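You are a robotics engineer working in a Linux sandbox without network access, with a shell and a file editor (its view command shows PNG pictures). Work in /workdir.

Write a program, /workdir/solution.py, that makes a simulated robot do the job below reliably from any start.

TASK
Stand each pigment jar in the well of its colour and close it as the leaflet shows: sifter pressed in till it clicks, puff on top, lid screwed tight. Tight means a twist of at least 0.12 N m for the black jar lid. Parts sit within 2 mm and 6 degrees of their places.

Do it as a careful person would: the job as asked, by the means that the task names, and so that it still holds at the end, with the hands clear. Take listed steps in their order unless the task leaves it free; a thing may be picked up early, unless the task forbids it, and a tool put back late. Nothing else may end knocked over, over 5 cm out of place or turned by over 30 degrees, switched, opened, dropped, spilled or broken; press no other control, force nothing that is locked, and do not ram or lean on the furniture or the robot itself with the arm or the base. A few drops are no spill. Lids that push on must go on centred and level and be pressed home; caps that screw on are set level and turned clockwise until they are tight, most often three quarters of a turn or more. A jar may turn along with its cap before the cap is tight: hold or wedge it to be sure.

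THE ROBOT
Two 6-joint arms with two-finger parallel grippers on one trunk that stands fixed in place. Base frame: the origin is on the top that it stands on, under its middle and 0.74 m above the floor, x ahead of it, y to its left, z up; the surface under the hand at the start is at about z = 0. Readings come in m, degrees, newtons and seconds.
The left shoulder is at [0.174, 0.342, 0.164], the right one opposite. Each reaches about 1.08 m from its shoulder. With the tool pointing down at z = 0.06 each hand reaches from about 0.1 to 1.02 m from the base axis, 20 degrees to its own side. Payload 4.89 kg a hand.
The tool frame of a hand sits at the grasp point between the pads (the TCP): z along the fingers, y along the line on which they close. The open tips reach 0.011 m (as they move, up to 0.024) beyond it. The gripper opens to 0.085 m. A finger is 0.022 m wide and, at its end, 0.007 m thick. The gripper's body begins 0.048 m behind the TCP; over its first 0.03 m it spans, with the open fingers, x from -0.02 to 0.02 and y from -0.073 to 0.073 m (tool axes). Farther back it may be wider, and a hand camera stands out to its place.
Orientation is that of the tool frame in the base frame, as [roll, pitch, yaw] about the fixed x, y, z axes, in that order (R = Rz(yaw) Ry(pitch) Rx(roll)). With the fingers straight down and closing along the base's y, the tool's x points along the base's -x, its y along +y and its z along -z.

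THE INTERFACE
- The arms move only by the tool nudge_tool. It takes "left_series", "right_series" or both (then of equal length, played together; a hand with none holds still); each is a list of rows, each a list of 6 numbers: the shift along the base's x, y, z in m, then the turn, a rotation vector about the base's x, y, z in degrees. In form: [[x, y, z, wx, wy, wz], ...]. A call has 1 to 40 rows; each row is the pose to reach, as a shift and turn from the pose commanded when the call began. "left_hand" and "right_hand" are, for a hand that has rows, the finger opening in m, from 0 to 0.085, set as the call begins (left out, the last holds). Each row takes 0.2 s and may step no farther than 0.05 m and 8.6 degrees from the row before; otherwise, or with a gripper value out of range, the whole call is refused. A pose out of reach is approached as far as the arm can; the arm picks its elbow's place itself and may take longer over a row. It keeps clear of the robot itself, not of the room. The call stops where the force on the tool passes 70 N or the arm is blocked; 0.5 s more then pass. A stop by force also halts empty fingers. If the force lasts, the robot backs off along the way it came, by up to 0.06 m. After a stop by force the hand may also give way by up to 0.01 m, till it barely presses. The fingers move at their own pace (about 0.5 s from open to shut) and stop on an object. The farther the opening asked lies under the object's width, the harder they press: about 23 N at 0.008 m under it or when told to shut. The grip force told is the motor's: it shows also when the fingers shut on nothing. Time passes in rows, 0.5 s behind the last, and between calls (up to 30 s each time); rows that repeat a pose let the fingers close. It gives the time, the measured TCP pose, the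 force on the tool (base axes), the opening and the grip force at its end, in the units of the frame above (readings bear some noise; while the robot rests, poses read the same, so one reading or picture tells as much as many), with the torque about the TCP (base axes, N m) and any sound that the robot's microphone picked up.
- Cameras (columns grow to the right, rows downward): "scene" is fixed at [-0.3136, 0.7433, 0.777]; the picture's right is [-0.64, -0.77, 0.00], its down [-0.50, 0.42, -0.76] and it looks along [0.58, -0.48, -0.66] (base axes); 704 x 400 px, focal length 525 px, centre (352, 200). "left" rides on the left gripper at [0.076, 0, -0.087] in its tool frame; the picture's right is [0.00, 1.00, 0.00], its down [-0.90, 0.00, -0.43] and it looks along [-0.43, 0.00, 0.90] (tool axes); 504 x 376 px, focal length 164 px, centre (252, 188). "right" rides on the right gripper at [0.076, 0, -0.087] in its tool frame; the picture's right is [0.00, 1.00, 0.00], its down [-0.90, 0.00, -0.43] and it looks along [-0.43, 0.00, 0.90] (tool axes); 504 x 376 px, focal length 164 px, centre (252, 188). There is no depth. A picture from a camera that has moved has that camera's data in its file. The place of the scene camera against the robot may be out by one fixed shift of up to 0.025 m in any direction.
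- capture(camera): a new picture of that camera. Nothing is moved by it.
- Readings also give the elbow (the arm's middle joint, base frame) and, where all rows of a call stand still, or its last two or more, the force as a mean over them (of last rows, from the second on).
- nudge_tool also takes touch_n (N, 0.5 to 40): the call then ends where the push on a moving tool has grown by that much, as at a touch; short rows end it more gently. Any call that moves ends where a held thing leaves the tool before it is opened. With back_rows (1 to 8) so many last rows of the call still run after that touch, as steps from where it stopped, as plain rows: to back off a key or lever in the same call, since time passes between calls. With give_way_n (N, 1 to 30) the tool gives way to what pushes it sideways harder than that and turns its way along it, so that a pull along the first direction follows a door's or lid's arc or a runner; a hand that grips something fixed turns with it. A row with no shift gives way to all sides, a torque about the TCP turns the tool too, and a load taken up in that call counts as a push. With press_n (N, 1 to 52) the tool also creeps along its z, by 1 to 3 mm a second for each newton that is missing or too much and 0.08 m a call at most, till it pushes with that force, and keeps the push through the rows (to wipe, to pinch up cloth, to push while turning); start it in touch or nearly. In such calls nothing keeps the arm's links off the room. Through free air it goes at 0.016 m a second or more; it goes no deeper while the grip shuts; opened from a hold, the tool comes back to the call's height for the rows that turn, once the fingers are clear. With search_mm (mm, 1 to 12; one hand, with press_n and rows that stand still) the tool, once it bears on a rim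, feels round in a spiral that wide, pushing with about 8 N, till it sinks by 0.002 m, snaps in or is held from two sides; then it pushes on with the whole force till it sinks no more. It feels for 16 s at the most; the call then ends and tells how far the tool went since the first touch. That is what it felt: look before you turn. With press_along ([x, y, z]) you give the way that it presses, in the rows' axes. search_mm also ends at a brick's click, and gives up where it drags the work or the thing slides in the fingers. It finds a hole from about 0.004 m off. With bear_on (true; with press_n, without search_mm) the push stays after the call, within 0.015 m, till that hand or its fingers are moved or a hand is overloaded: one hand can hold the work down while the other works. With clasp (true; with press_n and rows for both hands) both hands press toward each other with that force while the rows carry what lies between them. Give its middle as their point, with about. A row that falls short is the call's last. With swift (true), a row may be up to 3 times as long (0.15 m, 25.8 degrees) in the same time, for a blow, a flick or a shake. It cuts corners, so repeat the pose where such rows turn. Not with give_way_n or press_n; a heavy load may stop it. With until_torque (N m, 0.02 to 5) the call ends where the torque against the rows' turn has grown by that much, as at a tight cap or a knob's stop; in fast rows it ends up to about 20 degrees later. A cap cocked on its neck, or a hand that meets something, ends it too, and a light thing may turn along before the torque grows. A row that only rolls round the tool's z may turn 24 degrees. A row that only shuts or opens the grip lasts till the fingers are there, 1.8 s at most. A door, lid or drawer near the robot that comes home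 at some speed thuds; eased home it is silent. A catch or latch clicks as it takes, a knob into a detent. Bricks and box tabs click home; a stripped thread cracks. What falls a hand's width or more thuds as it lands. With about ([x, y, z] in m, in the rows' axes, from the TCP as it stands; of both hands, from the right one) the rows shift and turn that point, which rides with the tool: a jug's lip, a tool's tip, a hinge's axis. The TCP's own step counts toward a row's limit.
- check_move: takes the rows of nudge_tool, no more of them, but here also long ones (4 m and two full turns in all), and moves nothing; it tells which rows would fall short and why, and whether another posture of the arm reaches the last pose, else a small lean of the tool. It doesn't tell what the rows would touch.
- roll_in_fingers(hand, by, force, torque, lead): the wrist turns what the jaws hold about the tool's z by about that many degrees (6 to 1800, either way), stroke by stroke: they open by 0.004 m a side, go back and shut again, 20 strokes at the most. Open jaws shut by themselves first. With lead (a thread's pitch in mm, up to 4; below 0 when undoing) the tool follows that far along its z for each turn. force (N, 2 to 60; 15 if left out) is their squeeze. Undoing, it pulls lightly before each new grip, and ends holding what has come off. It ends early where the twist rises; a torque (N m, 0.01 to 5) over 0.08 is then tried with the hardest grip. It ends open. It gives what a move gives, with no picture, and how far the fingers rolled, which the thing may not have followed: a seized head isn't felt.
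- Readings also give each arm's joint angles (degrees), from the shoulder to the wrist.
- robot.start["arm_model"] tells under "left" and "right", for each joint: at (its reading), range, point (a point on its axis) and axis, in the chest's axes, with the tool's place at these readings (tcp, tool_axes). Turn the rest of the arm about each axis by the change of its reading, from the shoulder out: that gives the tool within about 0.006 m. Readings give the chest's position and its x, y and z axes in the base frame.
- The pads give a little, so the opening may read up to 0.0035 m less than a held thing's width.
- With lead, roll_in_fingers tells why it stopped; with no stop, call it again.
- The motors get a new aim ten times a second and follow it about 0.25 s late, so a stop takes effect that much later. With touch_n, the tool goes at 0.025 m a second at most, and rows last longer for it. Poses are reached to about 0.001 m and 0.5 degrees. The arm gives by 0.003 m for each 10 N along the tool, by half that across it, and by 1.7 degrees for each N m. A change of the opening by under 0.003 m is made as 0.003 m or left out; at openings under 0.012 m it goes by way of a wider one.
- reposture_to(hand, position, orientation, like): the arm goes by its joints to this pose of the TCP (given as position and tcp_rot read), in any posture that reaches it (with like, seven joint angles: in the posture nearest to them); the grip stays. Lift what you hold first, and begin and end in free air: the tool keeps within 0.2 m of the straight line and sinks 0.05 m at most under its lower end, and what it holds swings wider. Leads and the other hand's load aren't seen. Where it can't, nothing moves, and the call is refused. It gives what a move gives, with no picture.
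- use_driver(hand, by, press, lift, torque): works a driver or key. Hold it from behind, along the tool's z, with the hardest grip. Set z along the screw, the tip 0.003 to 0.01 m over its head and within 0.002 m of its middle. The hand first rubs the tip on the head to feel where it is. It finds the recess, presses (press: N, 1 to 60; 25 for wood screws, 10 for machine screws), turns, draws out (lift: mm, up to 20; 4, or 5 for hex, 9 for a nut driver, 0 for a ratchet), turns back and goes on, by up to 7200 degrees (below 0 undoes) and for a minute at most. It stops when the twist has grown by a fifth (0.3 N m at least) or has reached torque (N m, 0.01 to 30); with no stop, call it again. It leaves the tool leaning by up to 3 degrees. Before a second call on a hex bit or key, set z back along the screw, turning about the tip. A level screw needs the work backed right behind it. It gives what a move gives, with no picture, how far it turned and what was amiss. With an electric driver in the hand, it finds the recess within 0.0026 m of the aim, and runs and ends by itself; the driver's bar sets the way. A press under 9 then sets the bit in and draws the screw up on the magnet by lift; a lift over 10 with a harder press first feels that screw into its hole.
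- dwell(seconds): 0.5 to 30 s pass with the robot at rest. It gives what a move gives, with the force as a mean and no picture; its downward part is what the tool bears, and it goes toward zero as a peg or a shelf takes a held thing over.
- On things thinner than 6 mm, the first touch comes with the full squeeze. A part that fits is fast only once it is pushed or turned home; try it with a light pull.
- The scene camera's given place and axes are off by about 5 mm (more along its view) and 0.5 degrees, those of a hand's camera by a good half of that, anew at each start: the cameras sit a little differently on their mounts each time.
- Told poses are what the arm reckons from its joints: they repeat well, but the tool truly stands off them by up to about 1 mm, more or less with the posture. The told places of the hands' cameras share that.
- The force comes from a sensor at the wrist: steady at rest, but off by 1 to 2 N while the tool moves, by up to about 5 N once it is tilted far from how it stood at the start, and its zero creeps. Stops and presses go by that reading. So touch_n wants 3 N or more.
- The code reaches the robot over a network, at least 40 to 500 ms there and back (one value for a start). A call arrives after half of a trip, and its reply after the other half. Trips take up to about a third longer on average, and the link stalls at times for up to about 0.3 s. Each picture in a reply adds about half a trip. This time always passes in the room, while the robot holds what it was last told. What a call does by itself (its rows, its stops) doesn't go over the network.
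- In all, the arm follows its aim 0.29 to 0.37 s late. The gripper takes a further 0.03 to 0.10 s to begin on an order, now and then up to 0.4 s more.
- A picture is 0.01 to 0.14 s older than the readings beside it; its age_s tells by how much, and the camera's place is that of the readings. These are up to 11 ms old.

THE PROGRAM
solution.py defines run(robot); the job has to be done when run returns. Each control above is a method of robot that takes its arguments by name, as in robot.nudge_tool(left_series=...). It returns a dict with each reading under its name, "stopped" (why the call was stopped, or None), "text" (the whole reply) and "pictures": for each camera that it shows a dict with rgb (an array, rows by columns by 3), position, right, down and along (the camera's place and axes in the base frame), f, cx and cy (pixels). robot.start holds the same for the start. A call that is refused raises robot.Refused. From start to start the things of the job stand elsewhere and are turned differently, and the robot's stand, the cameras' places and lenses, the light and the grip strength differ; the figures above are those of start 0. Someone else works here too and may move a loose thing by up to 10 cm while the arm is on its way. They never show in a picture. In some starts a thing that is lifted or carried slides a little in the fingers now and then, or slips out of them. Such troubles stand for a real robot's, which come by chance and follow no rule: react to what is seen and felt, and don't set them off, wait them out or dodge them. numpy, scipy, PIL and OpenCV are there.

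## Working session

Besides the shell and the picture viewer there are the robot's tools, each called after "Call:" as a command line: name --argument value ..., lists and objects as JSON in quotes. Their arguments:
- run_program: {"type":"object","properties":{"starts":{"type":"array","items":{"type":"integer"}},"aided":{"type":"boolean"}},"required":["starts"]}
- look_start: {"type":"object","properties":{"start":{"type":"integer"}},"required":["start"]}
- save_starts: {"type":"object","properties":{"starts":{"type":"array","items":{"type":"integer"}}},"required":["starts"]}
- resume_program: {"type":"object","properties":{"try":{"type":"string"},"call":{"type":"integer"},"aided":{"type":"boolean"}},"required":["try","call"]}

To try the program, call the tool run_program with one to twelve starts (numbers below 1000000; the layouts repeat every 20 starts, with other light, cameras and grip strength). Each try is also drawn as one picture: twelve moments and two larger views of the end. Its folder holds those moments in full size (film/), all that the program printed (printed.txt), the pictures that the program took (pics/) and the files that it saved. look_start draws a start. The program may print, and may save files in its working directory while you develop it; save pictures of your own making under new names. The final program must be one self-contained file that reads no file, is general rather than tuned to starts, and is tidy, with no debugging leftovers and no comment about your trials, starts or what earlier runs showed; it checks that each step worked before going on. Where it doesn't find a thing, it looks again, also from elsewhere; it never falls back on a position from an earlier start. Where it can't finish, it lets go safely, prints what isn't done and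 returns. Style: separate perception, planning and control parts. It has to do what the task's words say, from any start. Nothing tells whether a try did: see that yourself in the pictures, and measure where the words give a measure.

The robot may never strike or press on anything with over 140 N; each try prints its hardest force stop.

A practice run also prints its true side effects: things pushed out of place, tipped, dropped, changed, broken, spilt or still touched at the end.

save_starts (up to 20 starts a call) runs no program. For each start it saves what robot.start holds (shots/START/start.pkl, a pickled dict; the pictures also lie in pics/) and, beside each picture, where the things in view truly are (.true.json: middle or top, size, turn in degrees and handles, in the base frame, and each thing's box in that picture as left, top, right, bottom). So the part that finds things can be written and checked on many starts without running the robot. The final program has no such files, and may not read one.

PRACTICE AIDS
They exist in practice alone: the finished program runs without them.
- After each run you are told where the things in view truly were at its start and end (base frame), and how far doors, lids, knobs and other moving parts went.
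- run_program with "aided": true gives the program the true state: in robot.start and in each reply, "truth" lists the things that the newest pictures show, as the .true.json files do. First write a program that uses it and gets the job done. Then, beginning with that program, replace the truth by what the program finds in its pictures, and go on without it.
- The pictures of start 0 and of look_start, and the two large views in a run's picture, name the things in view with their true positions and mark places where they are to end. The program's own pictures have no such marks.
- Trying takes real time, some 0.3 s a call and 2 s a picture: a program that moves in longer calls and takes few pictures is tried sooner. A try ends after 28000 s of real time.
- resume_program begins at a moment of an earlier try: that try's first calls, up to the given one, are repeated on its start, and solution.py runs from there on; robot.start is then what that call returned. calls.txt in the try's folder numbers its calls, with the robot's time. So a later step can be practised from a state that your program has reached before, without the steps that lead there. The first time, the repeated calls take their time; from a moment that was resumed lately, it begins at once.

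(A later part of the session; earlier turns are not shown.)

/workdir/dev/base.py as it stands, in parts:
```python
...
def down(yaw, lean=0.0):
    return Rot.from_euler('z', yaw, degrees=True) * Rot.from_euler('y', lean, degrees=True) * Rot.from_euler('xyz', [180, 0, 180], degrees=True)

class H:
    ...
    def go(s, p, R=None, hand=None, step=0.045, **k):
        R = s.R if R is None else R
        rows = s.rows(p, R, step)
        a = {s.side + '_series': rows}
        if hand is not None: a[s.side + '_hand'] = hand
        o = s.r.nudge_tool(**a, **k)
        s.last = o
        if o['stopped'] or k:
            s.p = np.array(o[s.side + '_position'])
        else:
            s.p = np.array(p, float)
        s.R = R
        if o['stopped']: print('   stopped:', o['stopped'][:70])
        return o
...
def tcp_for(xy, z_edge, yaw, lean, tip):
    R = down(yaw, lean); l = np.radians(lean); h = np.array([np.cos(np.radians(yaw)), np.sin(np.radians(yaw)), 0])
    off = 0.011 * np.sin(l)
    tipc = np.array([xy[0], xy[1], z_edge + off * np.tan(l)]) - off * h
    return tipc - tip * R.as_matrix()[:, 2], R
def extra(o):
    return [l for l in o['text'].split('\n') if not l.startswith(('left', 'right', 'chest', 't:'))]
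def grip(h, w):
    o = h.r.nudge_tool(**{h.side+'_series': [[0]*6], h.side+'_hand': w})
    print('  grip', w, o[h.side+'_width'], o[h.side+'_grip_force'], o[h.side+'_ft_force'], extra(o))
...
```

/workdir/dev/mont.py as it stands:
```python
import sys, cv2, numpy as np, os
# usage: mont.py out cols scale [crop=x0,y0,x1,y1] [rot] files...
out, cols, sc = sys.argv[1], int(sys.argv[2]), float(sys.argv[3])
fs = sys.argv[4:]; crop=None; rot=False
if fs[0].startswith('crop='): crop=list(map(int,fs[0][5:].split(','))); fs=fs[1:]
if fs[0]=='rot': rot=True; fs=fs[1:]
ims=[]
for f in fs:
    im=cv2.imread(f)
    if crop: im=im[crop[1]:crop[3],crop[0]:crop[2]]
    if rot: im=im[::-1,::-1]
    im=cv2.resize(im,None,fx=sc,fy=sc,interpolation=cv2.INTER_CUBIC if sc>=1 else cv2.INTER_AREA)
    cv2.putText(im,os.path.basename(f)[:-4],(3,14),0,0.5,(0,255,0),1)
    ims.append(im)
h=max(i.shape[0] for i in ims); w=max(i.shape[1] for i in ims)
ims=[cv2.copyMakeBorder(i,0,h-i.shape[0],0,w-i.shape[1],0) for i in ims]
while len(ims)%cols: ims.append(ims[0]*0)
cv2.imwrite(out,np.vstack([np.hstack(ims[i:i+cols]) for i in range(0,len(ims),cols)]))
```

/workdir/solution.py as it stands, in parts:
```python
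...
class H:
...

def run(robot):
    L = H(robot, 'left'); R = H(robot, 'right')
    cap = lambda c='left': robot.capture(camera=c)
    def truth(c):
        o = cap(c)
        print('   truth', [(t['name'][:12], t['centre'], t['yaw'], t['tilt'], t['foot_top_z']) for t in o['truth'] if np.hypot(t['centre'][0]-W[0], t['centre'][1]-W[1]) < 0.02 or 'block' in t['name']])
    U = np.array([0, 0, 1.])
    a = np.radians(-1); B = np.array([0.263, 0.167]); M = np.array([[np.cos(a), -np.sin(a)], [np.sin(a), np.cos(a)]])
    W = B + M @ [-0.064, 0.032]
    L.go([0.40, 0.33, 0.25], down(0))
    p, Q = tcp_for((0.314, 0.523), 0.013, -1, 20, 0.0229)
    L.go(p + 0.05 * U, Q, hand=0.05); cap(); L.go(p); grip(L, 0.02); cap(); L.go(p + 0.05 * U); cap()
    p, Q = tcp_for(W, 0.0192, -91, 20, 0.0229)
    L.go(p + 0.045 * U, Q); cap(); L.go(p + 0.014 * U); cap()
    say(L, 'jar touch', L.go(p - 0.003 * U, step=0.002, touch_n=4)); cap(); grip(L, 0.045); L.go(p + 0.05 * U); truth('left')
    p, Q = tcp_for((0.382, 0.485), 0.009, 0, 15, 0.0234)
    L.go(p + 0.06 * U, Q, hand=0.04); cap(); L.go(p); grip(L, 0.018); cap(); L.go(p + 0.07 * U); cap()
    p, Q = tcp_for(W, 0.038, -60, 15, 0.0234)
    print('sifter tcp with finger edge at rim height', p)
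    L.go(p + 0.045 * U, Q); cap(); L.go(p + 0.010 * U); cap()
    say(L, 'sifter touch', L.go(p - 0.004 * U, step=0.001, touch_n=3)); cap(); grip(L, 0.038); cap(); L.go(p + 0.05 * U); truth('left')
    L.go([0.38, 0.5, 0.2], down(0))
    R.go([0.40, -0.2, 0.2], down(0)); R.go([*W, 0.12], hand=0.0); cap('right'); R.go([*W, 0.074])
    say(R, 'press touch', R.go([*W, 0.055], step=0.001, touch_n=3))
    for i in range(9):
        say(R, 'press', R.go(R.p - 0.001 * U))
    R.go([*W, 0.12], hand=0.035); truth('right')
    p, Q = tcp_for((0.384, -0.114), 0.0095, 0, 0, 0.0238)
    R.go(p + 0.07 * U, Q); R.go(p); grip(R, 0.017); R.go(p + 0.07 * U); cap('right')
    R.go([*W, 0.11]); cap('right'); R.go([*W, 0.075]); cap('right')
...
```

```bash
cd /workdir; head -16 runs/006_start5/printed.txt | cut -c1-220; grep -n "blocked" runs/006_start5/calls.txt | head; sed -n 26,36p runs/006_start5/calls.txt | tr '\n' ';'
```

```text
  grip 0.02 0.034 35.2 [0.3, -0.4, 0.6] []
   stopped: stopped in row 6 (left hand): the force on the tool changed by as much
jar touch [0.2004, 0.1953, 0.0488] F [0.5, -2.0, -2.1] T [-0.1, -0.24, 0.0] w 0.034 ['stopped in row 6 (left hand): the force on the tool changed by as much as was asked; the commanded pose now li']
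  grip 0.045 0.0449 0.0 [-0.8, 0.4, -0.9] []
   truth [('jar block', [0.263, 0.167, 0.01], -1.0, 0, [0.0, 0.019]), ('red pigment ', [0.201, 0.199, 0.024], 180.0, 0, [0.01, 0.038])]
  grip 0.018 0.018 0.0 [0.1, 0.3, 0.2] []
sifter tcp with finger edge at rim height [0.2011729  0.1973327  0.06136552]
   stopped: stopped in row 11 (left hand): the force on the tool changed by as muc
sifter touch [0.2004, 0.1978, 0.0638] F [-0.6, 0.5, 1.0] T [-0.06, -0.09, 0.01] w 0.018 ['stopped in row 11 (left hand): the force on the tool changed by as much as was asked; the commanded pose now l']
  grip 0.038 0.0379 0.0 [-0.1, 0.4, 0.2] []
   truth [('jar block', [0.263, 0.167, 0.01], -1.0, 0, [0.0, 0.019]), ('red pigment ', [0.201, 0.199, 0.024], 180.0, 0, [0.01, 0.038])]
press touch [0.212, 0.1753, 0.06] F [0.4, 0.3, 0.2] T [-0.05, 0.05, 0.01] w 0.0 []
press [0.2119, 0.1753, 0.0589] F [0.1, 0.2, 0.0] T [-0.02, 0.0, 0.01] w 0.0 []
press [0.212, 0.1752, 0.058] F [-0.3, -0.4, 0.1] T [0.05, -0.04, 0.02] w 0.0 []
press [0.2121, 0.1753, 0.0567] F [-0.2, 0.1, 0.1] T [-0.01, -0.02, 0.01] w 0.0 []
press [0.2119, 0.1753, 0.0558] F [-0.1, -0.5, 0.5] T [0.06, 0.0, 0.02] w 0.0 []
26 26.4 s capture;27 27.5 s nudge_tool;28 27.6 s capture;29 30.4 s nudge_tool;30 30.5 s capture;31 31.7 s nudge_tool;32 31.8 s capture;33 33.1 s nudge_tool;34 33.2 s capture;35 35.8 s nudge_tool;36 37.8 s nudge_tool;
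```

View /workdir/runs/006_start5/film.png

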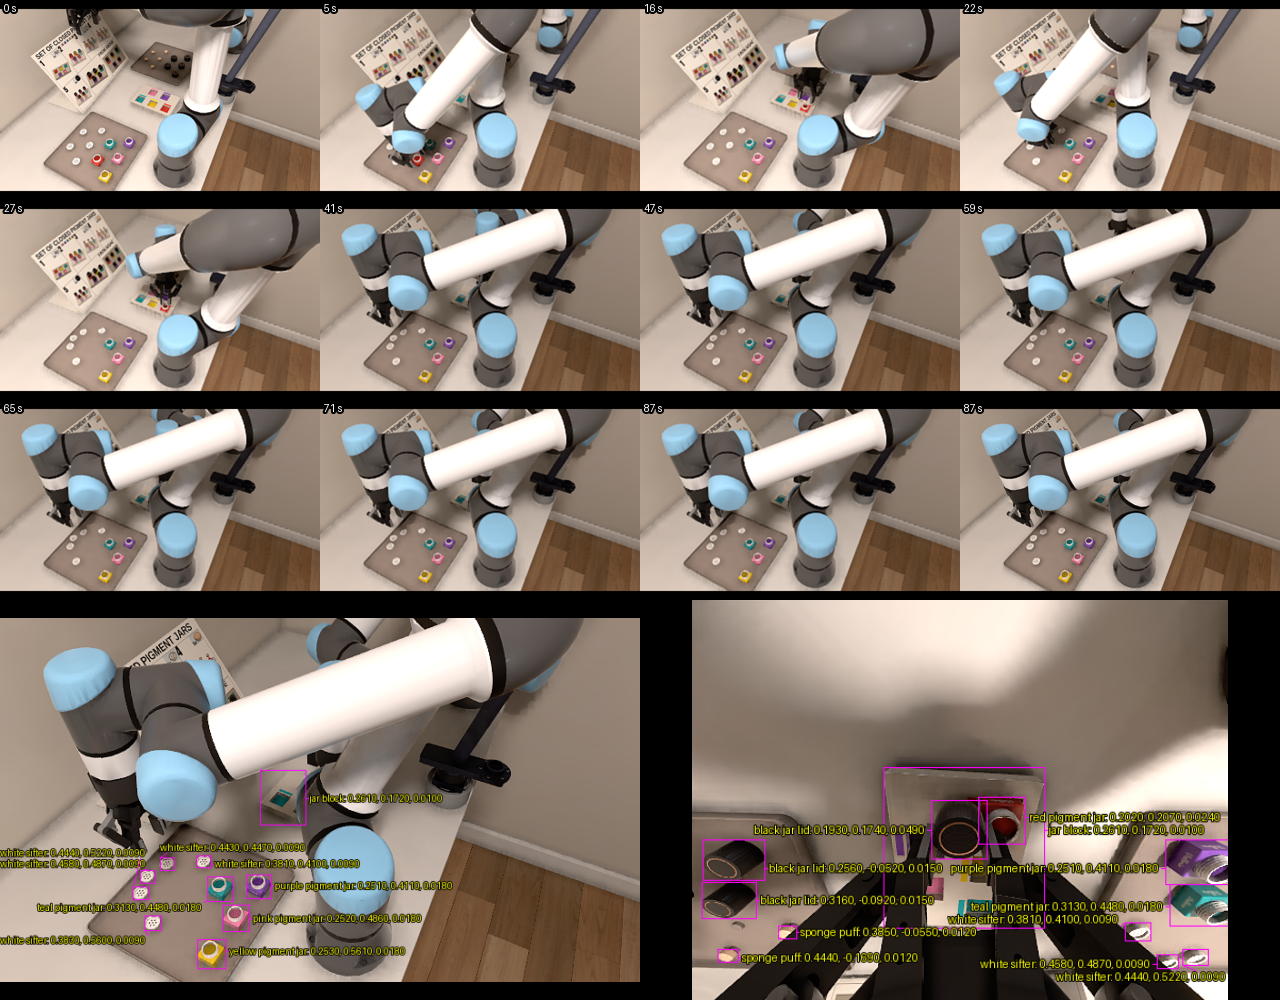

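```bash
cd /workdir; P=runs/006_start5/pics; ls $P | grep png | tr '\n' ' '; python3 dev/mont.py pics/a.png 4 1.3 crop=122,60,382,300 rot $(ls $P/*left.png | grep -v '000_' | head -12)
python3 - <<'E'
s=open('/workdir/dev/base.py').read()
s=s.replace("""        s.R = R
        if o['stopped']""","""        s.R = R
        err = np.array(o[s.side + '_position']) - s.p
        if np.linalg.norm(err) > 0.003 and np.linalg.norm(o[s.side + '_ft_force']) < 5:
            print('SHORT', err, extra(o)); raise SystemExit
        if o['stopped']""")
open('/workdir/dev/base.py','w').write(s)
t=open('/workdir/solution.py').read()
run=t[t.index('def run(robot)'):]
run=run.replace("L.go([0.38, 0.5, 0.2], down(0))","L.go([0.38, 0.5, 0.25], down(0)); L.go([0.35, 0.75, 0.3], down(45)); L.go([0.17, 0.9, 0.3], down(80))")
run=run.replace("p, Q = tcp_for((0.382, 0.485), 0.009, 0, 15, 0.0234)\n    L.go(p + 0.06 * U, Q, hand=0.04); cap();","p, Q = tcp_for((0.383, 0.56), 0.009, 0, 15, 0.0234)\n    L.go(p + 0.06 * U, Q, hand=0.04); robot.dwell(seconds=2); o = cap(); c = min([t['centre'] for t in o['truth'] if 'sifter' in t['name']], key=lambda c: np.hypot(c[0]-0.383, c[1]-0.56)); print(c); p, Q = tcp_for(c, 0.009, 0, 15, 0.0234); L.go(p + 0.03 * U);")
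run=run.replace("W = B + M @ [-0.064, 0.032]","W = B + M @ [-0.0625, 0.031]")
run=run.replace("truth('left')\n    p, Q = tcp_for((0.383","o = cap(); W = np.array([t['centre'][:2] for t in o['truth'] if 'red' in t['name']][0]); print(W)\n    p, Q = tcp_for((0.383")
open('/workdir/solution.py','w').write(s+'\n'+run)
E
```

```text
000_left.png 000_right.png 000_scene.png 003_left.png 007_left.png 009_left.png 012_left.png 014_left.png 016_left.png 020_left.png 022_left.png 026_left.png 028_left.png 030_left.png 033_left.png 035_left.png 037_left.png 040_left.png 045_right.png 060_right.png 066_right.png 069_right.png 071_right.png 073_right.png 077_right.png 083_right.png 085_right.png 087_right.png 090_right.png 
```

View /workdir/pics/a.png

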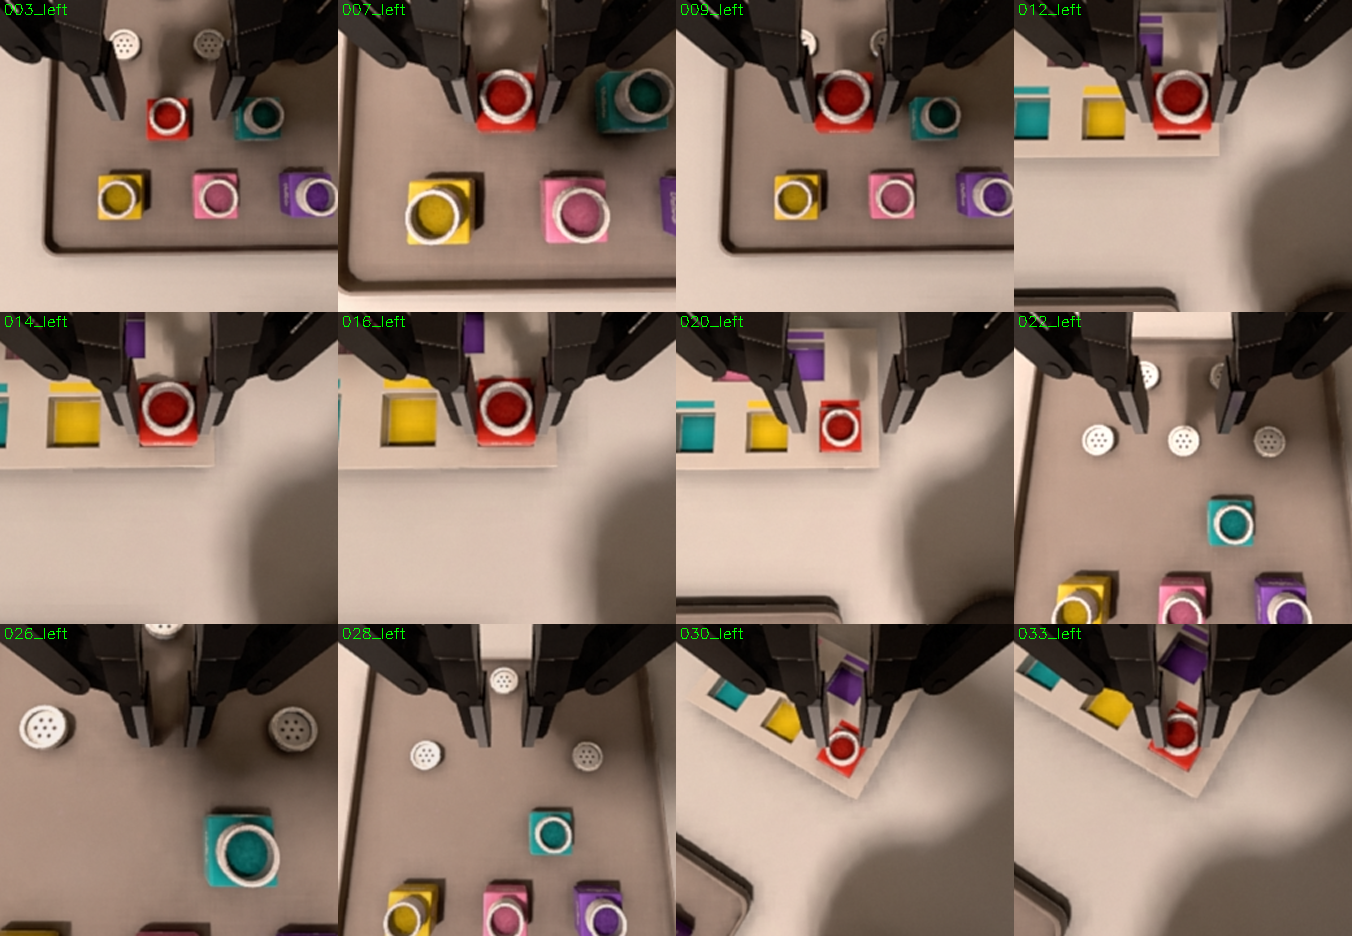

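Call:
run_program --starts '[5]' --aided true

```text
start 5: the program ran to its end; ended at 95 s after 80 calls; force stops 0; side effects: pj lid1 is still touched; picture: runs/007_start5/film.png
truly, at the start (base frame, m): jar block middle [0.263, 0.167, 0.01], turned -1.0 degrees; red pigment jar middle [0.314, 0.523, 0.018], turned -91.0 degrees; sponge puff middle [0.387, -0.039, 0.012], turned -92.0 degrees; yellow pigment jar middle [0.253, 0.561, 0.018], turned -91.0 degrees; sponge puff middle [0.384, -0.114, 0.012], turned -92.0 degrees; teal pigment jar middle [0.313, 0.448, 0.018], turned -91.0 degrees; sponge puff middle [0.381, -0.189, 0.012], turned -92.0 degrees; purple pigment jar middle [0.251, 0.411, 0.018], turned -91.0 degrees; sponge puff middle [0.447, -0.079, 0.012], turned -92.0 degrees; pink pigment jar middle [0.252, 0.486, 0.018], turned -91.0 degrees; sponge puff middle [0.444, -0.154, 0.012], turned -92.0 degrees; white sifter middle [0.383, 0.56, 0.009], turned -91.0 degrees; black jar lid middle [0.257, -0.034, 0.015], turned -92.0 degrees; white sifter middle [0.382, 0.485, 0.009], turned -91.0 degrees; black jar lid middle [0.254, -0.109, 0.015], turned -92.0 degrees; white sifter middle [0.381, 0.41, 0.009], turned -91.0 degrees
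truly, at the end (base frame, m): jar block middle [0.263, 0.167, 0.01], turned -1.0 degrees; red pigment jar middle [0.201, 0.199, 0.024], turned 179.0 degrees; sponge puff middle [0.387, -0.039, 0.012], turned -92.0 degrees; teal pigment jar middle [0.313, 0.448, 0.018], turned -91.0 degrees; purple pigment jar middle [0.251, 0.411, 0.018], turned -91.0 degrees; pink pigment jar middle [0.252, 0.486, 0.018], turned -91.0 degrees; sponge puff middle [0.444, -0.154, 0.012], turned -92.0 degrees; white sifter middle [0.201, 0.199, 0.038], turned -151.0 degrees; black jar lid middle [0.257, -0.034, 0.015], turned -92.0 degrees; white sifter middle [0.382, 0.485, 0.009], turned -91.0 degrees; black jar lid middle [0.201, 0.199, 0.045], turned -93.0 degrees; white sifter middle [0.381, 0.41, 0.009], turned -91.0 degrees; black jar lid middle [0.251, -0.184, 0.015], turned -92.0 degrees; white sifter middle [0.444, 0.522, 0.009], turned -91.0 degrees; black jar lid middle [0.318, -0.074, 0.015], turned -92.0 degrees; left pigment jar tray middle [0.344, 0.485, 0.007], turned -91.0 degrees
t hand): the force on the tool changed by as muc
press touch [0.201, 0.1992, 0.0674] F [0.0, 0.5, 1.4] T [-0.09, -0.01, 0.02] w 0.0 ['stopped in row 9 (right hand): the force on the tool changed by as much as was asked; the commanded pose now l']
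press [0.201, 0.1993, 0.0673] F [0.1, 0.1, 3.1] T [-0.05, 0.03, 0.02] w 0.0 []
press [0.201, 0.1993, 0.0672] F [-0.2, -0.6, 5.2] T [-0.06, 0.01, 0.03] w 0.0 []
press [0.2011, 0.1994, 0.067] F [-0.6, -1.1, 7.4] T [-0.09, -0.01, 0.03] w 0.0 []
press [0.201, 0.1993, 0.0669] F [1.0, -1.0, 9.5] T [-0.06, -0.01, 0.02] w 0.0 []
press [0.2013, 0.1995, 0.0668] F [-0.7, -1.6, 12.2] T [-0.19, 0.03, 0.03] w 0.0 []
press [0.2014, 0.1995, 0.0668] F [-0.7, -2.1, 11.9] T [-0.12, 0.03, 0.02] w 0.0 []
press [0.2013, 0.1995, 0.0667] F [0.5, -1.8, 14.2] T [-0.14, -0.02, 0.02] w 0.0 []
press [0.2015, 0.1989, 0.0657] F [-2.0, -3.1, 14.5] T [-0.1, 0.05, 0.04] w 0.0 ['heard: snap']
press [0.2016, 0.1991, 0.0656] F [-1.7, -4.4, 17.0] T [-0.11, 0.02, 0.03] w 0.0 []
   truth [('jar block', [0.263, 0.167, 0.01], -1.0, 0, [0.0, 0.019]), ('red pigment ', [0.201, 0.198, 0.024], 179.0, 0, [0.01, 0.038]), ('white sifter', [0.201, 0.198, 0.038], -151.0, 0, [0.033, 0.042])]
  grip 0.017 0.0192 4.6 [0.1, 0.1, 0.6] []
   stopped: stopped in row 12 (right hand): the force on the tool changed by as mu
puff touch [0.2012, 0.1993, 0.0665] F [0.3, -0.4, 1.1] T [0.05, 0.02, 0.02] w 0.0192 ['stopped in row 12 (right hand): the force on the tool changed by as much as was asked; the commanded pose now ']
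  grip 0.03 0.0304 0.1 [0.2, -0.2, 0.2] []
   truth [('jar block', [0.263, 0.167, 0.01], -1.0, 0, [0.0, 0.019]), ('red pigment ', [0.201, 0.198, 0.024], 179.0, 0, [0.01, 0.038]), ('sponge puff', [0.202, 0.199, 0.043], -93.0, 0, [0.039, 0.047]), ('white sifter', [0.201, 0.198, 0.038], -151.0, 0, [0.033, 0.042])]
  grip 0.02 0.034 35.0 [-0.2, 0.0, 0.6] []
   stopped: stopped in row 22 (right hand): the force on the tool changed by as mu
lid touch [0.2005, 0.1987, 0.0669] F [0.0, 0.0, 1.0] T [-0.01, 0.0, 0.03] w 0.034 ['stopped in row 22 (right hand): the force on the tool changed by as much as was asked; the commanded pose now ']
   truth [('jar block', [0.263, 0.167, 0.01], -1.0, 0, [0.0, 0.019]), ('red pigment ', [0.201, 0.199, 0.024], 179.0, 0, [0.01, 0.038]), ('sponge puff', [0.202, 0.199, 0.043], -93.0, 0, [0.039, 0.047]), ('white sifter', [0.201, 0.199, 0.038], -151.0, 0, [0.033, 0.042]), ('black jar li', [0.201, 0.199, 0.045], -93.0, 0, [0.034, 0.056])]
```

```bash
cd /workdir; grep -E "touch|grip" runs/007_start5/printed.txt | head -5 | cut -c1-140; cat dev/base.py > solution.py; cat >> solution.py <<'E'

def run(robot):
    R = H(robot, 'right')
    def truth():
        o = robot.capture(camera='right')
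        print('   truth', [(t['name'][:9], t['centre'], t['yaw'], t['tilt']) for t in o['truth'] if np.hypot(t['centre'][0]-0.201, t['centre'][1]-0.199) < 0.02 and 'jar' in t['name'] or 'block' in t['name']])
    tot = 0
    def turn(a, **k):
        n = int(np.ceil(abs(a) / 8))
        o = robot.nudge_tool(right_series=[[0, 0, 0, 0, 0, -a * (i + 1) / n] for i in range(n)], **k)
        print(a, o['right_position'], o['right_tcp_rot'][2], 'F', o['right_ft_force'], 'T', o['right_torque'][2], o["right joints allow a turn about the tool's z of"], [e[:90] for e in extra(o)])
        return o
    grip(R, 0.044); turn(-110); grip(R, 0.02)
    for i in range(16):
        o = turn(40, press_n=4, until_torque=0.2)
        if o['stopped']: break
        if o["right joints allow a turn about the tool's z of"][0] < 45 :
            truth(); grip(R, 0.044); turn(-280); grip(R, 0.02)
    truth()
    for i in range(4): turn(1)
    truth()
E
```

```text
  grip 0.02 0.034 35.0 [0.4, -0.4, 0.2] []
jar touch [0.2009, 0.1948, 0.0443] F [-1.0, 0.7, -0.1] T [-0.06, -0.15, -0.06] w 0.034 ['stopped in row 8 (left hand): the force on the tool
  grip 0.045 0.0449 0.1 [-0.9, 0.5, -0.5] []
  grip 0.018 0.0268 27.6 [0.3, 0.0, 0.3] []
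sifter touch [0.2028, 0.1964, 0.0631] F [-0.4, 0.4, 0.8] T [-0.08, -0.09, 0.0] w 0.0268 ['stopped in row 11 (left hand): the force on the to
```

Call:
resume_program --try "007_start5" --call 80 --aided true

```text
start 5: the program ran to its end; ended at 154 s after 33 calls; force stops 0; side effects: pj lid1 is still touched; picture: runs/008_start5/film.png
truly, at the start (base frame, m): jar block middle [0.263, 0.167, 0.01], turned -1.0 degrees; red pigment jar middle [0.314, 0.523, 0.018], turned -91.0 degrees; sponge puff middle [0.387, -0.039, 0.012], turned -92.0 degrees; yellow pigment jar middle [0.253, 0.561, 0.018], turned -91.0 degrees; sponge puff middle [0.384, -0.114, 0.012], turned -92.0 degrees; teal pigment jar middle [0.313, 0.448, 0.018], turned -91.0 degrees; sponge puff middle [0.381, -0.189, 0.012], turned -92.0 degrees; purple pigment jar middle [0.251, 0.411, 0.018], turned -91.0 degrees; sponge puff middle [0.447, -0.079, 0.012], turned -92.0 degrees; pink pigment jar middle [0.252, 0.486, 0.018], turned -91.0 degrees; sponge puff middle [0.444, -0.154, 0.012], turned -92.0 degrees; white sifter middle [0.383, 0.56, 0.009], turned -91.0 degrees; black jar lid middle [0.257, -0.034, 0.015], turned -92.0 degrees; white sifter middle [0.382, 0.485, 0.009], turned -91.0 degrees; black jar lid middle [0.254, -0.109, 0.015], turned -92.0 degrees; white sifter middle [0.381, 0.41, 0.009], turned -91.0 degrees
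truly, at the end (base frame, m): jar block middle [0.263, 0.167, 0.01], turned -1.0 degrees; red pigment jar middle [0.201, 0.198, 0.024], turned 179.0 degrees; sponge puff middle [0.387, -0.039, 0.012], turned -92.0 degrees; yellow pigment jar middle [0.253, 0.561, 0.018], turned -91.0 degrees; sponge puff middle [0.201, 0.197, 0.043], turned -93.0 degrees; teal pigment jar middle [0.313, 0.448, 0.018], turned -91.0 degrees; sponge puff middle [0.381, -0.189, 0.012], turned -92.0 degrees; purple pigment jar middle [0.251, 0.411, 0.018], turned -91.0 degrees; sponge puff middle [0.447, -0.079, 0.012], turned -92.0 degrees; pink pigment jar middle [0.252, 0.486, 0.018], turned -91.0 degrees; sponge puff middle [0.444, -0.154, 0.012], turned -92.0 degrees; white sifter middle [0.201, 0.198, 0.038], turned -151.0 degrees; black jar lid middle [0.257, -0.034, 0.015], turned -92.0 degrees; white sifter middle [0.382, 0.485, 0.009], turned -91.0 degrees; black jar lid middle [0.201, 0.198, 0.042], turned -16.0 degrees; white sifter middle [0.381, 0.41, 0.009], turned -91.0 degrees
[]
40 [0.2012, 0.1985, 0.0666] -109.9 F [0.4, -1.1, 5.3] T 0.03 [180.0, -170.0] []
40 [0.2014, 0.1987, 0.0664] -149.9 F [0.2, -0.5, 3.1] T 0.04 [140.0, -210.0] []
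40 [0.2013, 0.1986, 0.0662] 169.9 F [0.7, -0.2, 3.1] T 0.04 [100.0, -250.0] []
40 [0.2009, 0.1985, 0.066] 130.1 F [2.5, 0.9, 2.7] T 0.04 [60.0, -290.0] []
40 [0.2009, 0.1985, 0.0657] 90.0 F [2.3, 0.9, 2.9] T 0.04 [20.0, -330.0] []
   truth [('jar block', [0.263, 0.167, 0.01], -1.0, 0), ('red pigme', [0.201, 0.198, 0.024], 179.0, 0), ('black jar', [0.201, 0.198, 0.044], 68.0, 0)]
  grip 0.044 0.0449 0.0 [-0.1, 0.3, 0.5] []
-280 [0.2002, 0.1987, 0.064] 10.1 F [-0.2, 0.1, 0.1] T 0.01 [300.0, -50.0] []
  grip 0.02 0.034 34.6 [0.1, 0.0, 0.6] []
40 [0.2006, 0.1991, 0.064] -30.1 F [-0.7, 0.0, 4.9] T 0.04 [260.0, -90.0] []
40 [0.2011, 0.199, 0.0638] -70.3 F [-0.4, 2.8, 4.9] T 0.05 [220.0, -130.0] []
40 [0.2014, 0.1989, 0.0635] -110.2 F [0.8, 2.0, 4.2] T 0.04 [180.0, -170.0] []
40 [0.2016, 0.1987, 0.0633] -150.0 F [2.2, 1.0, 2.9] T 0.03 [140.0, -210.0] []
40 [0.2018, 0.1983, 0.0632] 169.9 F [2.8, 0.6, 2.7] T 0.02 [100.0, -250.0] []
40 [0.2017, 0.1984, 0.063] 129.7 F [1.2, -1.9, 3.4] T 0.04 [60.0, -290.0] []
40 [0.2008, 0.1983, 0.0626] 89.7 F [0.0, -0.2, 3.5] T 0.03 [20.0, -330.0] []
   truth [('jar block', [0.263, 0.167, 0.01], -1.0, 0), ('red pigme', [0.201, 0.199, 0.024], 179.0, 0), ('black jar', [0.201, 0.199, 0.043], 148.0, 0)]
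  grip 0.044 0.0439 0.0 [0.4, -0.1, 0.2] []
-280 [0.2005, 0.1984, 0.0609] 10.0 F [0.2, 0.0, 0.3] T 0.01 [300.0, -50.0] []
  grip 0.02 0.0336 34.9 [0.0, 0.2, 0.3] []
40 [0.201, 0.1992, 0.0611] -30.0 F [-0.3, -1.2, 4.8] T 0.04 [260.0, -90.0] []
40 [0.2009, 0.1987, 0.061] -70.2 F [1.0, 2.6, 2.6] T 0.04 [220.0, -130.0] []
40 [0.2011, 0.199, 0.0606] -110.2 F [1.7, 0.0, 5.1] T 0.02 [180.0, -170.0] []
40 [0.2011, 0.1987, 0.0604] -150.2 F [2.5, 0.6, 3.0] T 0.04 [140.0, -210.0] []
   truth [('jar block', [0.263, 0.167, 0.01], -1.0, 0), ('red pigme', [0.201, 0.198, 0.024], 179.0, 0), ('black jar', [0.201, 0.198, 0.042], -12.0, 0)]
1 [0.2011, 0.1987, 0.0604] -151.0 F [2.2, 0.6, 3.2] T 0.03 [140.0, -210.0] []
1 [0.2012, 0.1987, 0.0603] -152.2 F [2.4, 0.8, 2.9] T 0.04 [130.0, -210.0] []
1 [0.2013, 0.1987, 0.0603] -153.2 F [1.2, -0.2, 2.9] T 0.04 [130.0, -210.0] []
1 [0.2011, 0.1986, 0.0603] -154.1 F [2.4, 1.2, 3.1] T 0.03 [130.0, -210.0] []
   truth [('jar block', [0.263, 0.167, 0.01], -1.0, 0), ('red pigme', [0.201, 0.198, 0.024], 179.0, 0), ('black jar', [0.201, 0.198, 0.042], -16.0, 0)]
```

```bash
cd /workdir; tail -2 runs/008_start5/calls.txt; cat dev/base.py > solution.py; cat >> solution.py <<'E'

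def run(robot):
    R = H(robot, 'right')
    def truth():
        o = robot.capture(camera='right')
        print('   truth', [(t['name'][:9], t['centre'], t['yaw'], t['foot_top_z']) for t in o['truth'] if np.hypot(t['centre'][0]-0.201, t['centre'][1]-0.199) < 0.02 and 'jar' in t['name'] or 'block' in t['name']])
    def turn(a, **k):
        n = int(np.ceil(abs(a) / 8))
        o = robot.nudge_tool(right_series=[[0, 0, 0, 0, 0, -a * (i + 1) / n] for i in range(n)], **k)
        print(a, o['right_position'][2], o['right_tcp_rot'][2], 'Fz', o['right_ft_force'][2], 'T', o['right_torque'][2], [e[:120] for e in extra(o)])
        return o
    for i in range(20):
        o = turn(40, press_n=4, until_torque=0.06)
        if o['stopped']: break
        if o["right joints allow a turn about the tool's z of"][0] < 45 :
            truth(); grip(R, 0.044); robot.nudge_tool(right_series=[[0, 0, 0.0017, 0, 0, 0]]); turn(-280); grip(R, 0.02)
    truth()
    for i in range(10):
        o = turn(2)
        if o['right_torque'][2] > 0.25: break
    truth()
E
```

```text
112 153.3 s nudge_tool
113 153.4 s capture
```

Call:
resume_program --try "008_start5" --call 113 --aided true

```text
start 5: the program ran to its end; ended at 205 s after 33 calls; force stops 0; side effects: pj lid1 is still touched; picture: runs/009_start5/film.png
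truly, at the start (base frame, m): jar block middle [0.263, 0.167, 0.01], turned -1.0 degrees; red pigment jar middle [0.314, 0.523, 0.018], turned -91.0 degrees; sponge puff middle [0.387, -0.039, 0.012], turned -92.0 degrees; yellow pigment jar middle [0.253, 0.561, 0.018], turned -91.0 degrees; sponge puff middle [0.384, -0.114, 0.012], turned -92.0 degrees; teal pigment jar middle [0.313, 0.448, 0.018], turned -91.0 degrees; sponge puff middle [0.381, -0.189, 0.012], turned -92.0 degrees; purple pigment jar middle [0.251, 0.411, 0.018], turned -91.0 degrees; sponge puff middle [0.447, -0.079, 0.012], turned -92.0 degrees; pink pigment jar middle [0.252, 0.486, 0.018], turned -91.0 degrees; sponge puff middle [0.444, -0.154, 0.012], turned -92.0 degrees; white sifter middle [0.383, 0.56, 0.009], turned -91.0 degrees; black jar lid middle [0.257, -0.034, 0.015], turned -92.0 degrees; white sifter middle [0.382, 0.485, 0.009], turned -91.0 degrees; black jar lid middle [0.254, -0.109, 0.015], turned -92.0 degrees; white sifter middle [0.381, 0.41, 0.009], turned -91.0 degrees
truly, at the end (base frame, m): jar block middle [0.263, 0.167, 0.01], turned -1.0 degrees; red pigment jar middle [0.201, 0.199, 0.024], turned 177.0 degrees; yellow pigment jar middle [0.253, 0.561, 0.018], turned -91.0 degrees; teal pigment jar middle [0.313, 0.448, 0.018], turned -91.0 degrees; purple pigment jar middle [0.251, 0.411, 0.018], turned -91.0 degrees; pink pigment jar middle [0.252, 0.486, 0.018], turned -91.0 degrees; black jar lid middle [0.257, -0.034, 0.015], turned -92.0 degrees; black jar lid middle [0.201, 0.199, 0.039], turned -94.0 degrees; black jar lid middle [0.251, -0.184, 0.015], turned -92.0 degrees; left pigment jar tray middle [0.344, 0.485, 0.007], turned -91.0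 degrees; right pigment jar tray middle [0.346, -0.112, 0.007], turned -92.0 degrees; folded peach t-shirt middle [0.355, 1.048, 0.031], turned -89.0 degrees; folded peach t-shirt middle [0.358, 1.052, 0.01], turned -91.0 degrees; leaflet middle [0.617, 0.17, 0.133], turned -86.0 degrees
40 0.0602 166.2 Fz 3.9 T 0.04 []
40 0.06 126.0 Fz 3.2 T 0.03 []
40 0.0598 85.9 Fz 3.7 T 0.03 []
   truth [('jar block', [0.263, 0.167, 0.01], -1.0, [0.0, 0.019]), ('red pigme', [0.201, 0.198, 0.024], 179.0, [0.01, 0.038]), ('black jar', [0.201, 0.198, 0.041], -136.0, [0.03, 0.052])]
  grip 0.044 0.0444 0.1 [0.5, -0.3, 0.6] []
-280 0.06 6.0 Fz 0.3 T 0.01 []
  grip 0.02 0.0336 34.9 [0.7, -0.5, 0.9] []
40 0.0601 -33.8 Fz 4.7 T 0.03 []
40 0.06 -74.0 Fz 2.8 T 0.03 []
40 0.0595 -113.9 Fz 2.6 T 0.04 []
40 0.0593 -153.9 Fz 2.9 T 0.03 []
40 0.0591 166.0 Fz 3.2 T 0.03 []
40 0.0588 125.9 Fz 3.0 T 0.04 []
40 0.0586 85.8 Fz 3.4 T 0.04 []
   truth [('jar block', [0.263, 0.167, 0.01], -1.0, [0.0, 0.019]), ('red pigme', [0.201, 0.198, 0.024], 179.0, [0.01, 0.038]), ('black jar', [0.201, 0.198, 0.039], -56.0, [0.029, 0.05])]
  grip 0.044 0.0444 0.0 [0.5, -0.7, 0.1] []
-280 0.0587 6.1 Fz 0.5 T 0.01 []
  grip 0.02 0.034 35.0 [0.5, 0.3, 0.9] []
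40 0.0585 -13.2 Fz 1.5 T -0.12 ['stopped in row 5 (right hand): the torque grew by the amount asked; the commanded pose is now the measured one']
   truth [('jar block', [0.263, 0.167, 0.01], -1.0, [0.0, 0.019]), ('red pigme', [0.201, 0.199, 0.024], -178.0, [0.01, 0.038]), ('black jar', [0.201, 0.199, 0.039], -75.0, [0.029, 0.05])]
2 0.0585 -14.6 Fz 0.8 T 0.02 []
2 0.0585 -16.8 Fz 0.4 T 0.01 []
2 0.0585 -18.6 Fz 0.3 T 0.15 []
2 0.0585 -20.5 Fz 0.3 T 0.17 []
2 0.0585 -22.4 Fz 0.5 T 0.19 []
2 0.0585 -24.4 Fz -0.2 T 0.19 []
2 0.0585 -26.2 Fz 0.2 T 0.21 []
2 0.0585 -28.4 Fz 0.3 T 0.22 []
2 0.0585 -30.2 Fz 0.5 T 0.22 []
2 0.0584 -32.4 Fz 0.4 T 0.22 []
   truth [('jar block', [0.263, 0.167, 0.01], -1.0, [0.0, 0.019]), ('red pigme', [0.201, 0.199, 0.024], 177.0, [0.01, 0.038]), ('black jar', [0.201, 0.199, 0.039], -94.0, [0.029, 0.05])]
```

```bash
cd /workdir; cat dev/base.py > solution.py; cat >> solution.py <<'E'

def run(robot):
    R = H(robot, 'right')
    def truth():
        o = robot.capture(camera='right')
        print('   truth', [(t['name'][:9], t['centre'], t['yaw'], t['foot_top_z']) for t in o['truth'] if np.hypot(t['centre'][0]-0.201, t['centre'][1]-0.199) < 0.02 and 'jar' in t['name'] or 'block' in t['name']])
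    def turn(a, **k):
        n = int(np.ceil(abs(a) / 8))
        o = robot.nudge_tool(right_series=[[0, 0, 0, 0, 0, -a * (i + 1) / n] for i in range(n)], **k)
        print(a, o['right_tcp_rot'][2], 'T', o['right_torque'][2], [e[:120] for e in extra(o)])
        return o
    o = robot.roll_in_fingers(hand='right', by=1500, lead=2, torque=0.18, force=15)
    print(o['t'], o['right_position'], o['right_tcp_rot'], o['right_width'], o['right_torque'], extra(o), [k for k in o if not k.startswith(('left','right'))])
    truth()
    R.p = np.array(o['right_position'])
    grip(R, 0.02)
    for i in range(14):
        o = turn(2 if i < 7 else 6)
    truth()
E
```

```text
(no output)
```

Call:
resume_program --try "007_start5" --call 80 --aided true

```text
start 5: the program ran to its end; ended at 175 s after 18 calls; force stops 0; side effects: pj lid1 is still touched; picture: runs/010_start5/film.png
truly, at the start (base frame, m): jar block middle [0.263, 0.167, 0.01], turned -1.0 degrees; red pigment jar middle [0.314, 0.523, 0.018], turned -91.0 degrees; sponge puff middle [0.387, -0.039, 0.012], turned -92.0 degrees; yellow pigment jar middle [0.253, 0.561, 0.018], turned -91.0 degrees; sponge puff middle [0.384, -0.114, 0.012], turned -92.0 degrees; teal pigment jar middle [0.313, 0.448, 0.018], turned -91.0 degrees; sponge puff middle [0.381, -0.189, 0.012], turned -92.0 degrees; purple pigment jar middle [0.251, 0.411, 0.018], turned -91.0 degrees; sponge puff middle [0.447, -0.079, 0.012], turned -92.0 degrees; pink pigment jar middle [0.252, 0.486, 0.018], turned -91.0 degrees; sponge puff middle [0.444, -0.154, 0.012], turned -92.0 degrees; white sifter middle [0.383, 0.56, 0.009], turned -91.0 degrees; black jar lid middle [0.257, -0.034, 0.015], turned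 -92.0 degrees; white sifter middle [0.382, 0.485, 0.009], turned -91.0 degrees; black jar lid middle [0.254, -0.109, 0.015], turned -92.0 degrees; white sifter middle [0.381, 0.41, 0.009], turned -91.0 degrees
truly, at the end (base frame, m): jar block middle [0.267, 0.166, 0.01], turned -1.0 degrees; red pigment jar middle [0.207, 0.197, 0.025], turned 179.0 degrees; sponge puff middle [0.387, -0.039, 0.012], turned -92.0 degrees; sponge puff middle [0.447, -0.079, 0.012], turned -92.0 degrees; sponge puff middle [0.444, -0.154, 0.012], turned -92.0 degrees; black jar lid middle [0.257, -0.034, 0.015], turned -92.0 degrees; black jar lid middle [0.207, 0.197, 0.04], turned -21.0 degrees; black jar lid middle [0.251, -0.184, 0.015], turned -92.0 degrees; left pigment jar tray middle [0.344, 0.485, 0.007], turned -91.0 degrees; right pigment jar tray middle [0.346, -0.112, 0.007], turned -92.0 degrees; folded peach t-shirt middle [0.355, 1.048, 0.031], turned -89.0 degrees; folded peach t-shirt middle [0.358, 1.052, 0.01], turned -91.0 degrees; leaflet middle [0.617, 0.17, 0.133], turned -86.0 degrees
159.9 [0.2018, 0.1985, 0.0614] [180.0, -0.5, 90.2] 0.0508 [0.03, 0.06, 0.01] ['fingers rolled: 990.0', 'strokes: 7'] ['stopped', 'text', 't', 'chest position', 'chest axes', 'fingers rolled', 'strokes', 'truth', 'pictures']
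   truth [('jar block', [0.263, 0.167, 0.01], -1.0, [0.0, 0.019]), ('red pigme', [0.201, 0.199, 0.024], 177.0, [0.01, 0.038]), ('black jar', [0.201, 0.199, 0.04], 1.0, [0.029, 0.05])]
  grip 0.02 0.034 35.4 [-0.1, -0.5, 0.7] []
2 88.2 T 0.04 []
2 86.2 T 0.05 []
2 84.1 T 0.03 []
2 82.1 T 0.04 []
2 80.1 T 0.03 []
2 78.1 T 0.03 []
2 75.9 T 0.04 []
6 70.4 T 0.03 []
6 69.4 T 0.04 []
6 69.4 T 0.02 []
6 68.9 T 0.04 []
6 68.9 T 0.0 []
6 68.9 T 0.01 []
6 68.5 T 0.04 []
   truth [('jar block', [0.267, 0.166, 0.01], -1.0, [0.0, 0.019]), ('red pigme', [0.207, 0.197, 0.025], 179.0, [0.01, 0.039]), ('black jar', [0.207, 0.197, 0.04], -21.0, [0.029, 0.051])]
```

```bash
cd /workdir; tail -1 runs/009_start5/calls.txt; cat dev/base.py > solution.py; cat >> solution.py <<'E'

def run(robot):
    def turn(a, **k):
        n = int(np.ceil(abs(a) / 8))
        o = robot.nudge_tool(right_series=[[0, 0, 0, 0, 0, -a * (i + 1) / n] for i in range(n)]+[[0,0,0,0,0,-a]]*2, **k)
        print(a, o['right_tcp_rot'][2], 'T', o['right_torque'][2], o['right_ft_force'], [e[:120] for e in extra(o)])
        return o
    def truth():
        o = robot.capture(camera='right')
        print('   truth', [(t['name'][:9], t['centre'], t['yaw']) for t in o['truth'] if np.hypot(t['centre'][0]-0.201, t['centre'][1]-0.199) < 0.02 and 'jar' in t['name'] or 'block' in t['name']])
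    for i in range(4): turn(6)
    truth()
    for i in range(6): turn(6, press_n=25)
    truth()
E
```

```text
146 205.2 s capture
```

Call:
resume_program --try "009_start5" --call 146 --aided true

```text
start 5: the program ran to its end; ended at 219 s after 12 calls; force stops 0; side effects: pj red is still touched; pj lid1 is still touched; picture: runs/011_start5/film.png
truly, at the start (base frame, m): jar block middle [0.263, 0.167, 0.01], turned -1.0 degrees; red pigment jar middle [0.314, 0.523, 0.018], turned -91.0 degrees; sponge puff middle [0.387, -0.039, 0.012], turned -92.0 degrees; yellow pigment jar middle [0.253, 0.561, 0.018], turned -91.0 degrees; sponge puff middle [0.384, -0.114, 0.012], turned -92.0 degrees; teal pigment jar middle [0.313, 0.448, 0.018], turned -91.0 degrees; sponge puff middle [0.381, -0.189, 0.012], turned -92.0 degrees; purple pigment jar middle [0.251, 0.411, 0.018], turned -91.0 degrees; sponge puff middle [0.447, -0.079, 0.012], turned -92.0 degrees; pink pigment jar middle [0.252, 0.486, 0.018], turned -91.0 degrees; sponge puff middle [0.444, -0.154, 0.012], turned -92.0 degrees; white sifter middle [0.383, 0.56, 0.009], turned -91.0 degrees; black jar lid middle [0.257, -0.034, 0.015], turned -92.0 degrees; white sifter middle [0.382, 0.485, 0.009], turned -91.0 degrees; black jar lid middle [0.254, -0.109, 0.015], turned -92.0 degrees; white sifter middle [0.381, 0.41, 0.009], turned -91.0 degrees
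truly, at the end (base frame, m): jar block middle [0.261, 0.163, 0.01], turned -4.0 degrees; red pigment jar middle [0.202, 0.199, 0.024], turned 173.0 degrees; teal pigment jar middle [0.313, 0.448, 0.018], turned -91.0 degrees; white sifter middle [0.382, 0.485, 0.009], turned -91.0 degrees; black jar lid middle [0.202, 0.198, 0.039], turned -99.0 degrees; black jar lid middle [0.251, -0.184, 0.015], turned -92.0 degrees; left pigment jar tray middle [0.344, 0.485, 0.007], turned -91.0 degrees; right pigment jar tray middle [0.346, -0.112, 0.007], turned -92.0 degrees; folded peach t-shirt middle [0.355, 1.048, 0.031], turned -89.0 degrees; folded peach t-shirt middle [0.358, 1.052, 0.01], turned -91.0 degrees; leaflet middle [0.617, 0.17, 0.133], turned -86.0 degrees
6 -38.0 T 0.41 [0.2, 0.4, 0.5] []
6 -44.1 T 0.31 [0.4, -0.2, 0.2] []
6 -49.8 T 0.59 [0.6, 0.3, 0.2] []
6 -55.6 T 0.58 [1.7, 2.0, 0.0] []
   truth [('jar block', [0.262, 0.163, 0.01], -4.0), ('red pigme', [0.202, 0.198, 0.024], 173.0), ('black jar', [0.202, 0.198, 0.039], -98.0)]
6 -62.0 T 0.32 [0.0, -1.4, 21.7] []
6 -68.6 T 0.23 [-0.1, -1.6, 22.1] []
6 -74.3 T 0.22 [-0.3, -1.7, 22.5] []
6 -79.9 T 0.4 [1.0, -5.6, 24.8] []
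6 -85.4 T 0.64 [0.8, -5.4, 24.4] []
6 -91.3 T 0.8 [1.1, -2.0, 24.2] []
   truth [('jar block', [0.261, 0.163, 0.01], -4.0), ('red pigme', [0.202, 0.199, 0.024], 173.0), ('black jar', [0.202, 0.198, 0.039], -99.0)]
```

```bash
cd /workdir; cat dev/base.py > solution.py; cat >> solution.py <<'E'

def run(robot):
    L = H(robot, 'left'); R = H(robot, 'right')
    log = []
    def cap(h, tag):
        o = robot.capture(camera=h.side)
        log.append(dict(tag=tag, side=h.side, pic=o['pictures'][h.side], truth=o['truth'], pos=h.last[h.side+'_position'], rot=h.last[h.side+'_tcp_rot'], width=h.last[h.side+'_width']))
        return o
    def block(o):
        return [t['centre'] for t in o['truth'] if 'block' in t['name']][0]
    def calib(h, yaws):
        o = h.go([0.37, 0.16, 0.17], down(0, 12)); c = block(cap(h, 'survey_block'))
        xy = [min(c[0], 0.37), c[1]]
        if h.side == 'left':
            d = np.array(xy) - [0.06, 0.42]; n = np.linalg.norm(d)
            if n < 0.32: xy = np.array([0.06, 0.42]) + d / n * 0.32
        for yaw, z in yaws:
            h.go([*xy, z], down(yaw, 0)); cap(h, 'calib')
    R.go([0.5, -0.33, 0.28], down(0))
    L.go([0.40, L.p[1], L.p[2]])
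    L.go([0.37, 0.46, 0.17], down(0, 12)); cap(L, 'survey_left')
    L.go([0.31, 0.45, 0.085], down(0, 25)); cap(L, 'near_left')
    L.go([0.40, 0.45, 0.07], down(0, 0)); cap(L, 'near_left')
    L.go([0.37, 0.40, 0.17], down(0, 12))
    calib(L, [(40, 0.09), (-30, 0.07), (-100, 0.09), (-100, 0.14), (-30, 0.14)])
    L.go([0.38, 0.45, 0.25], down(0)); L.go([0.35, 0.75, 0.3], down(45)); L.go([0.17, 0.9, 0.3], down(80))
    R.go([0.39, -0.13, 0.17], down(0, 12)); cap(R, 'survey_right')
    R.go([0.40, -0.13, 0.07], down(0, 0)); cap(R, 'near_right')
    R.go([0.30, -0.10, 0.085], down(0, 15)); cap(R, 'near_right')
    calib(R, [(-40, 0.09), (30, 0.07), (100, 0.09), (100, 0.14), (30, 0.14)])
    pickle.dump(log, open('log.pkl', 'wb'))
E
```

```text
(no output)
```

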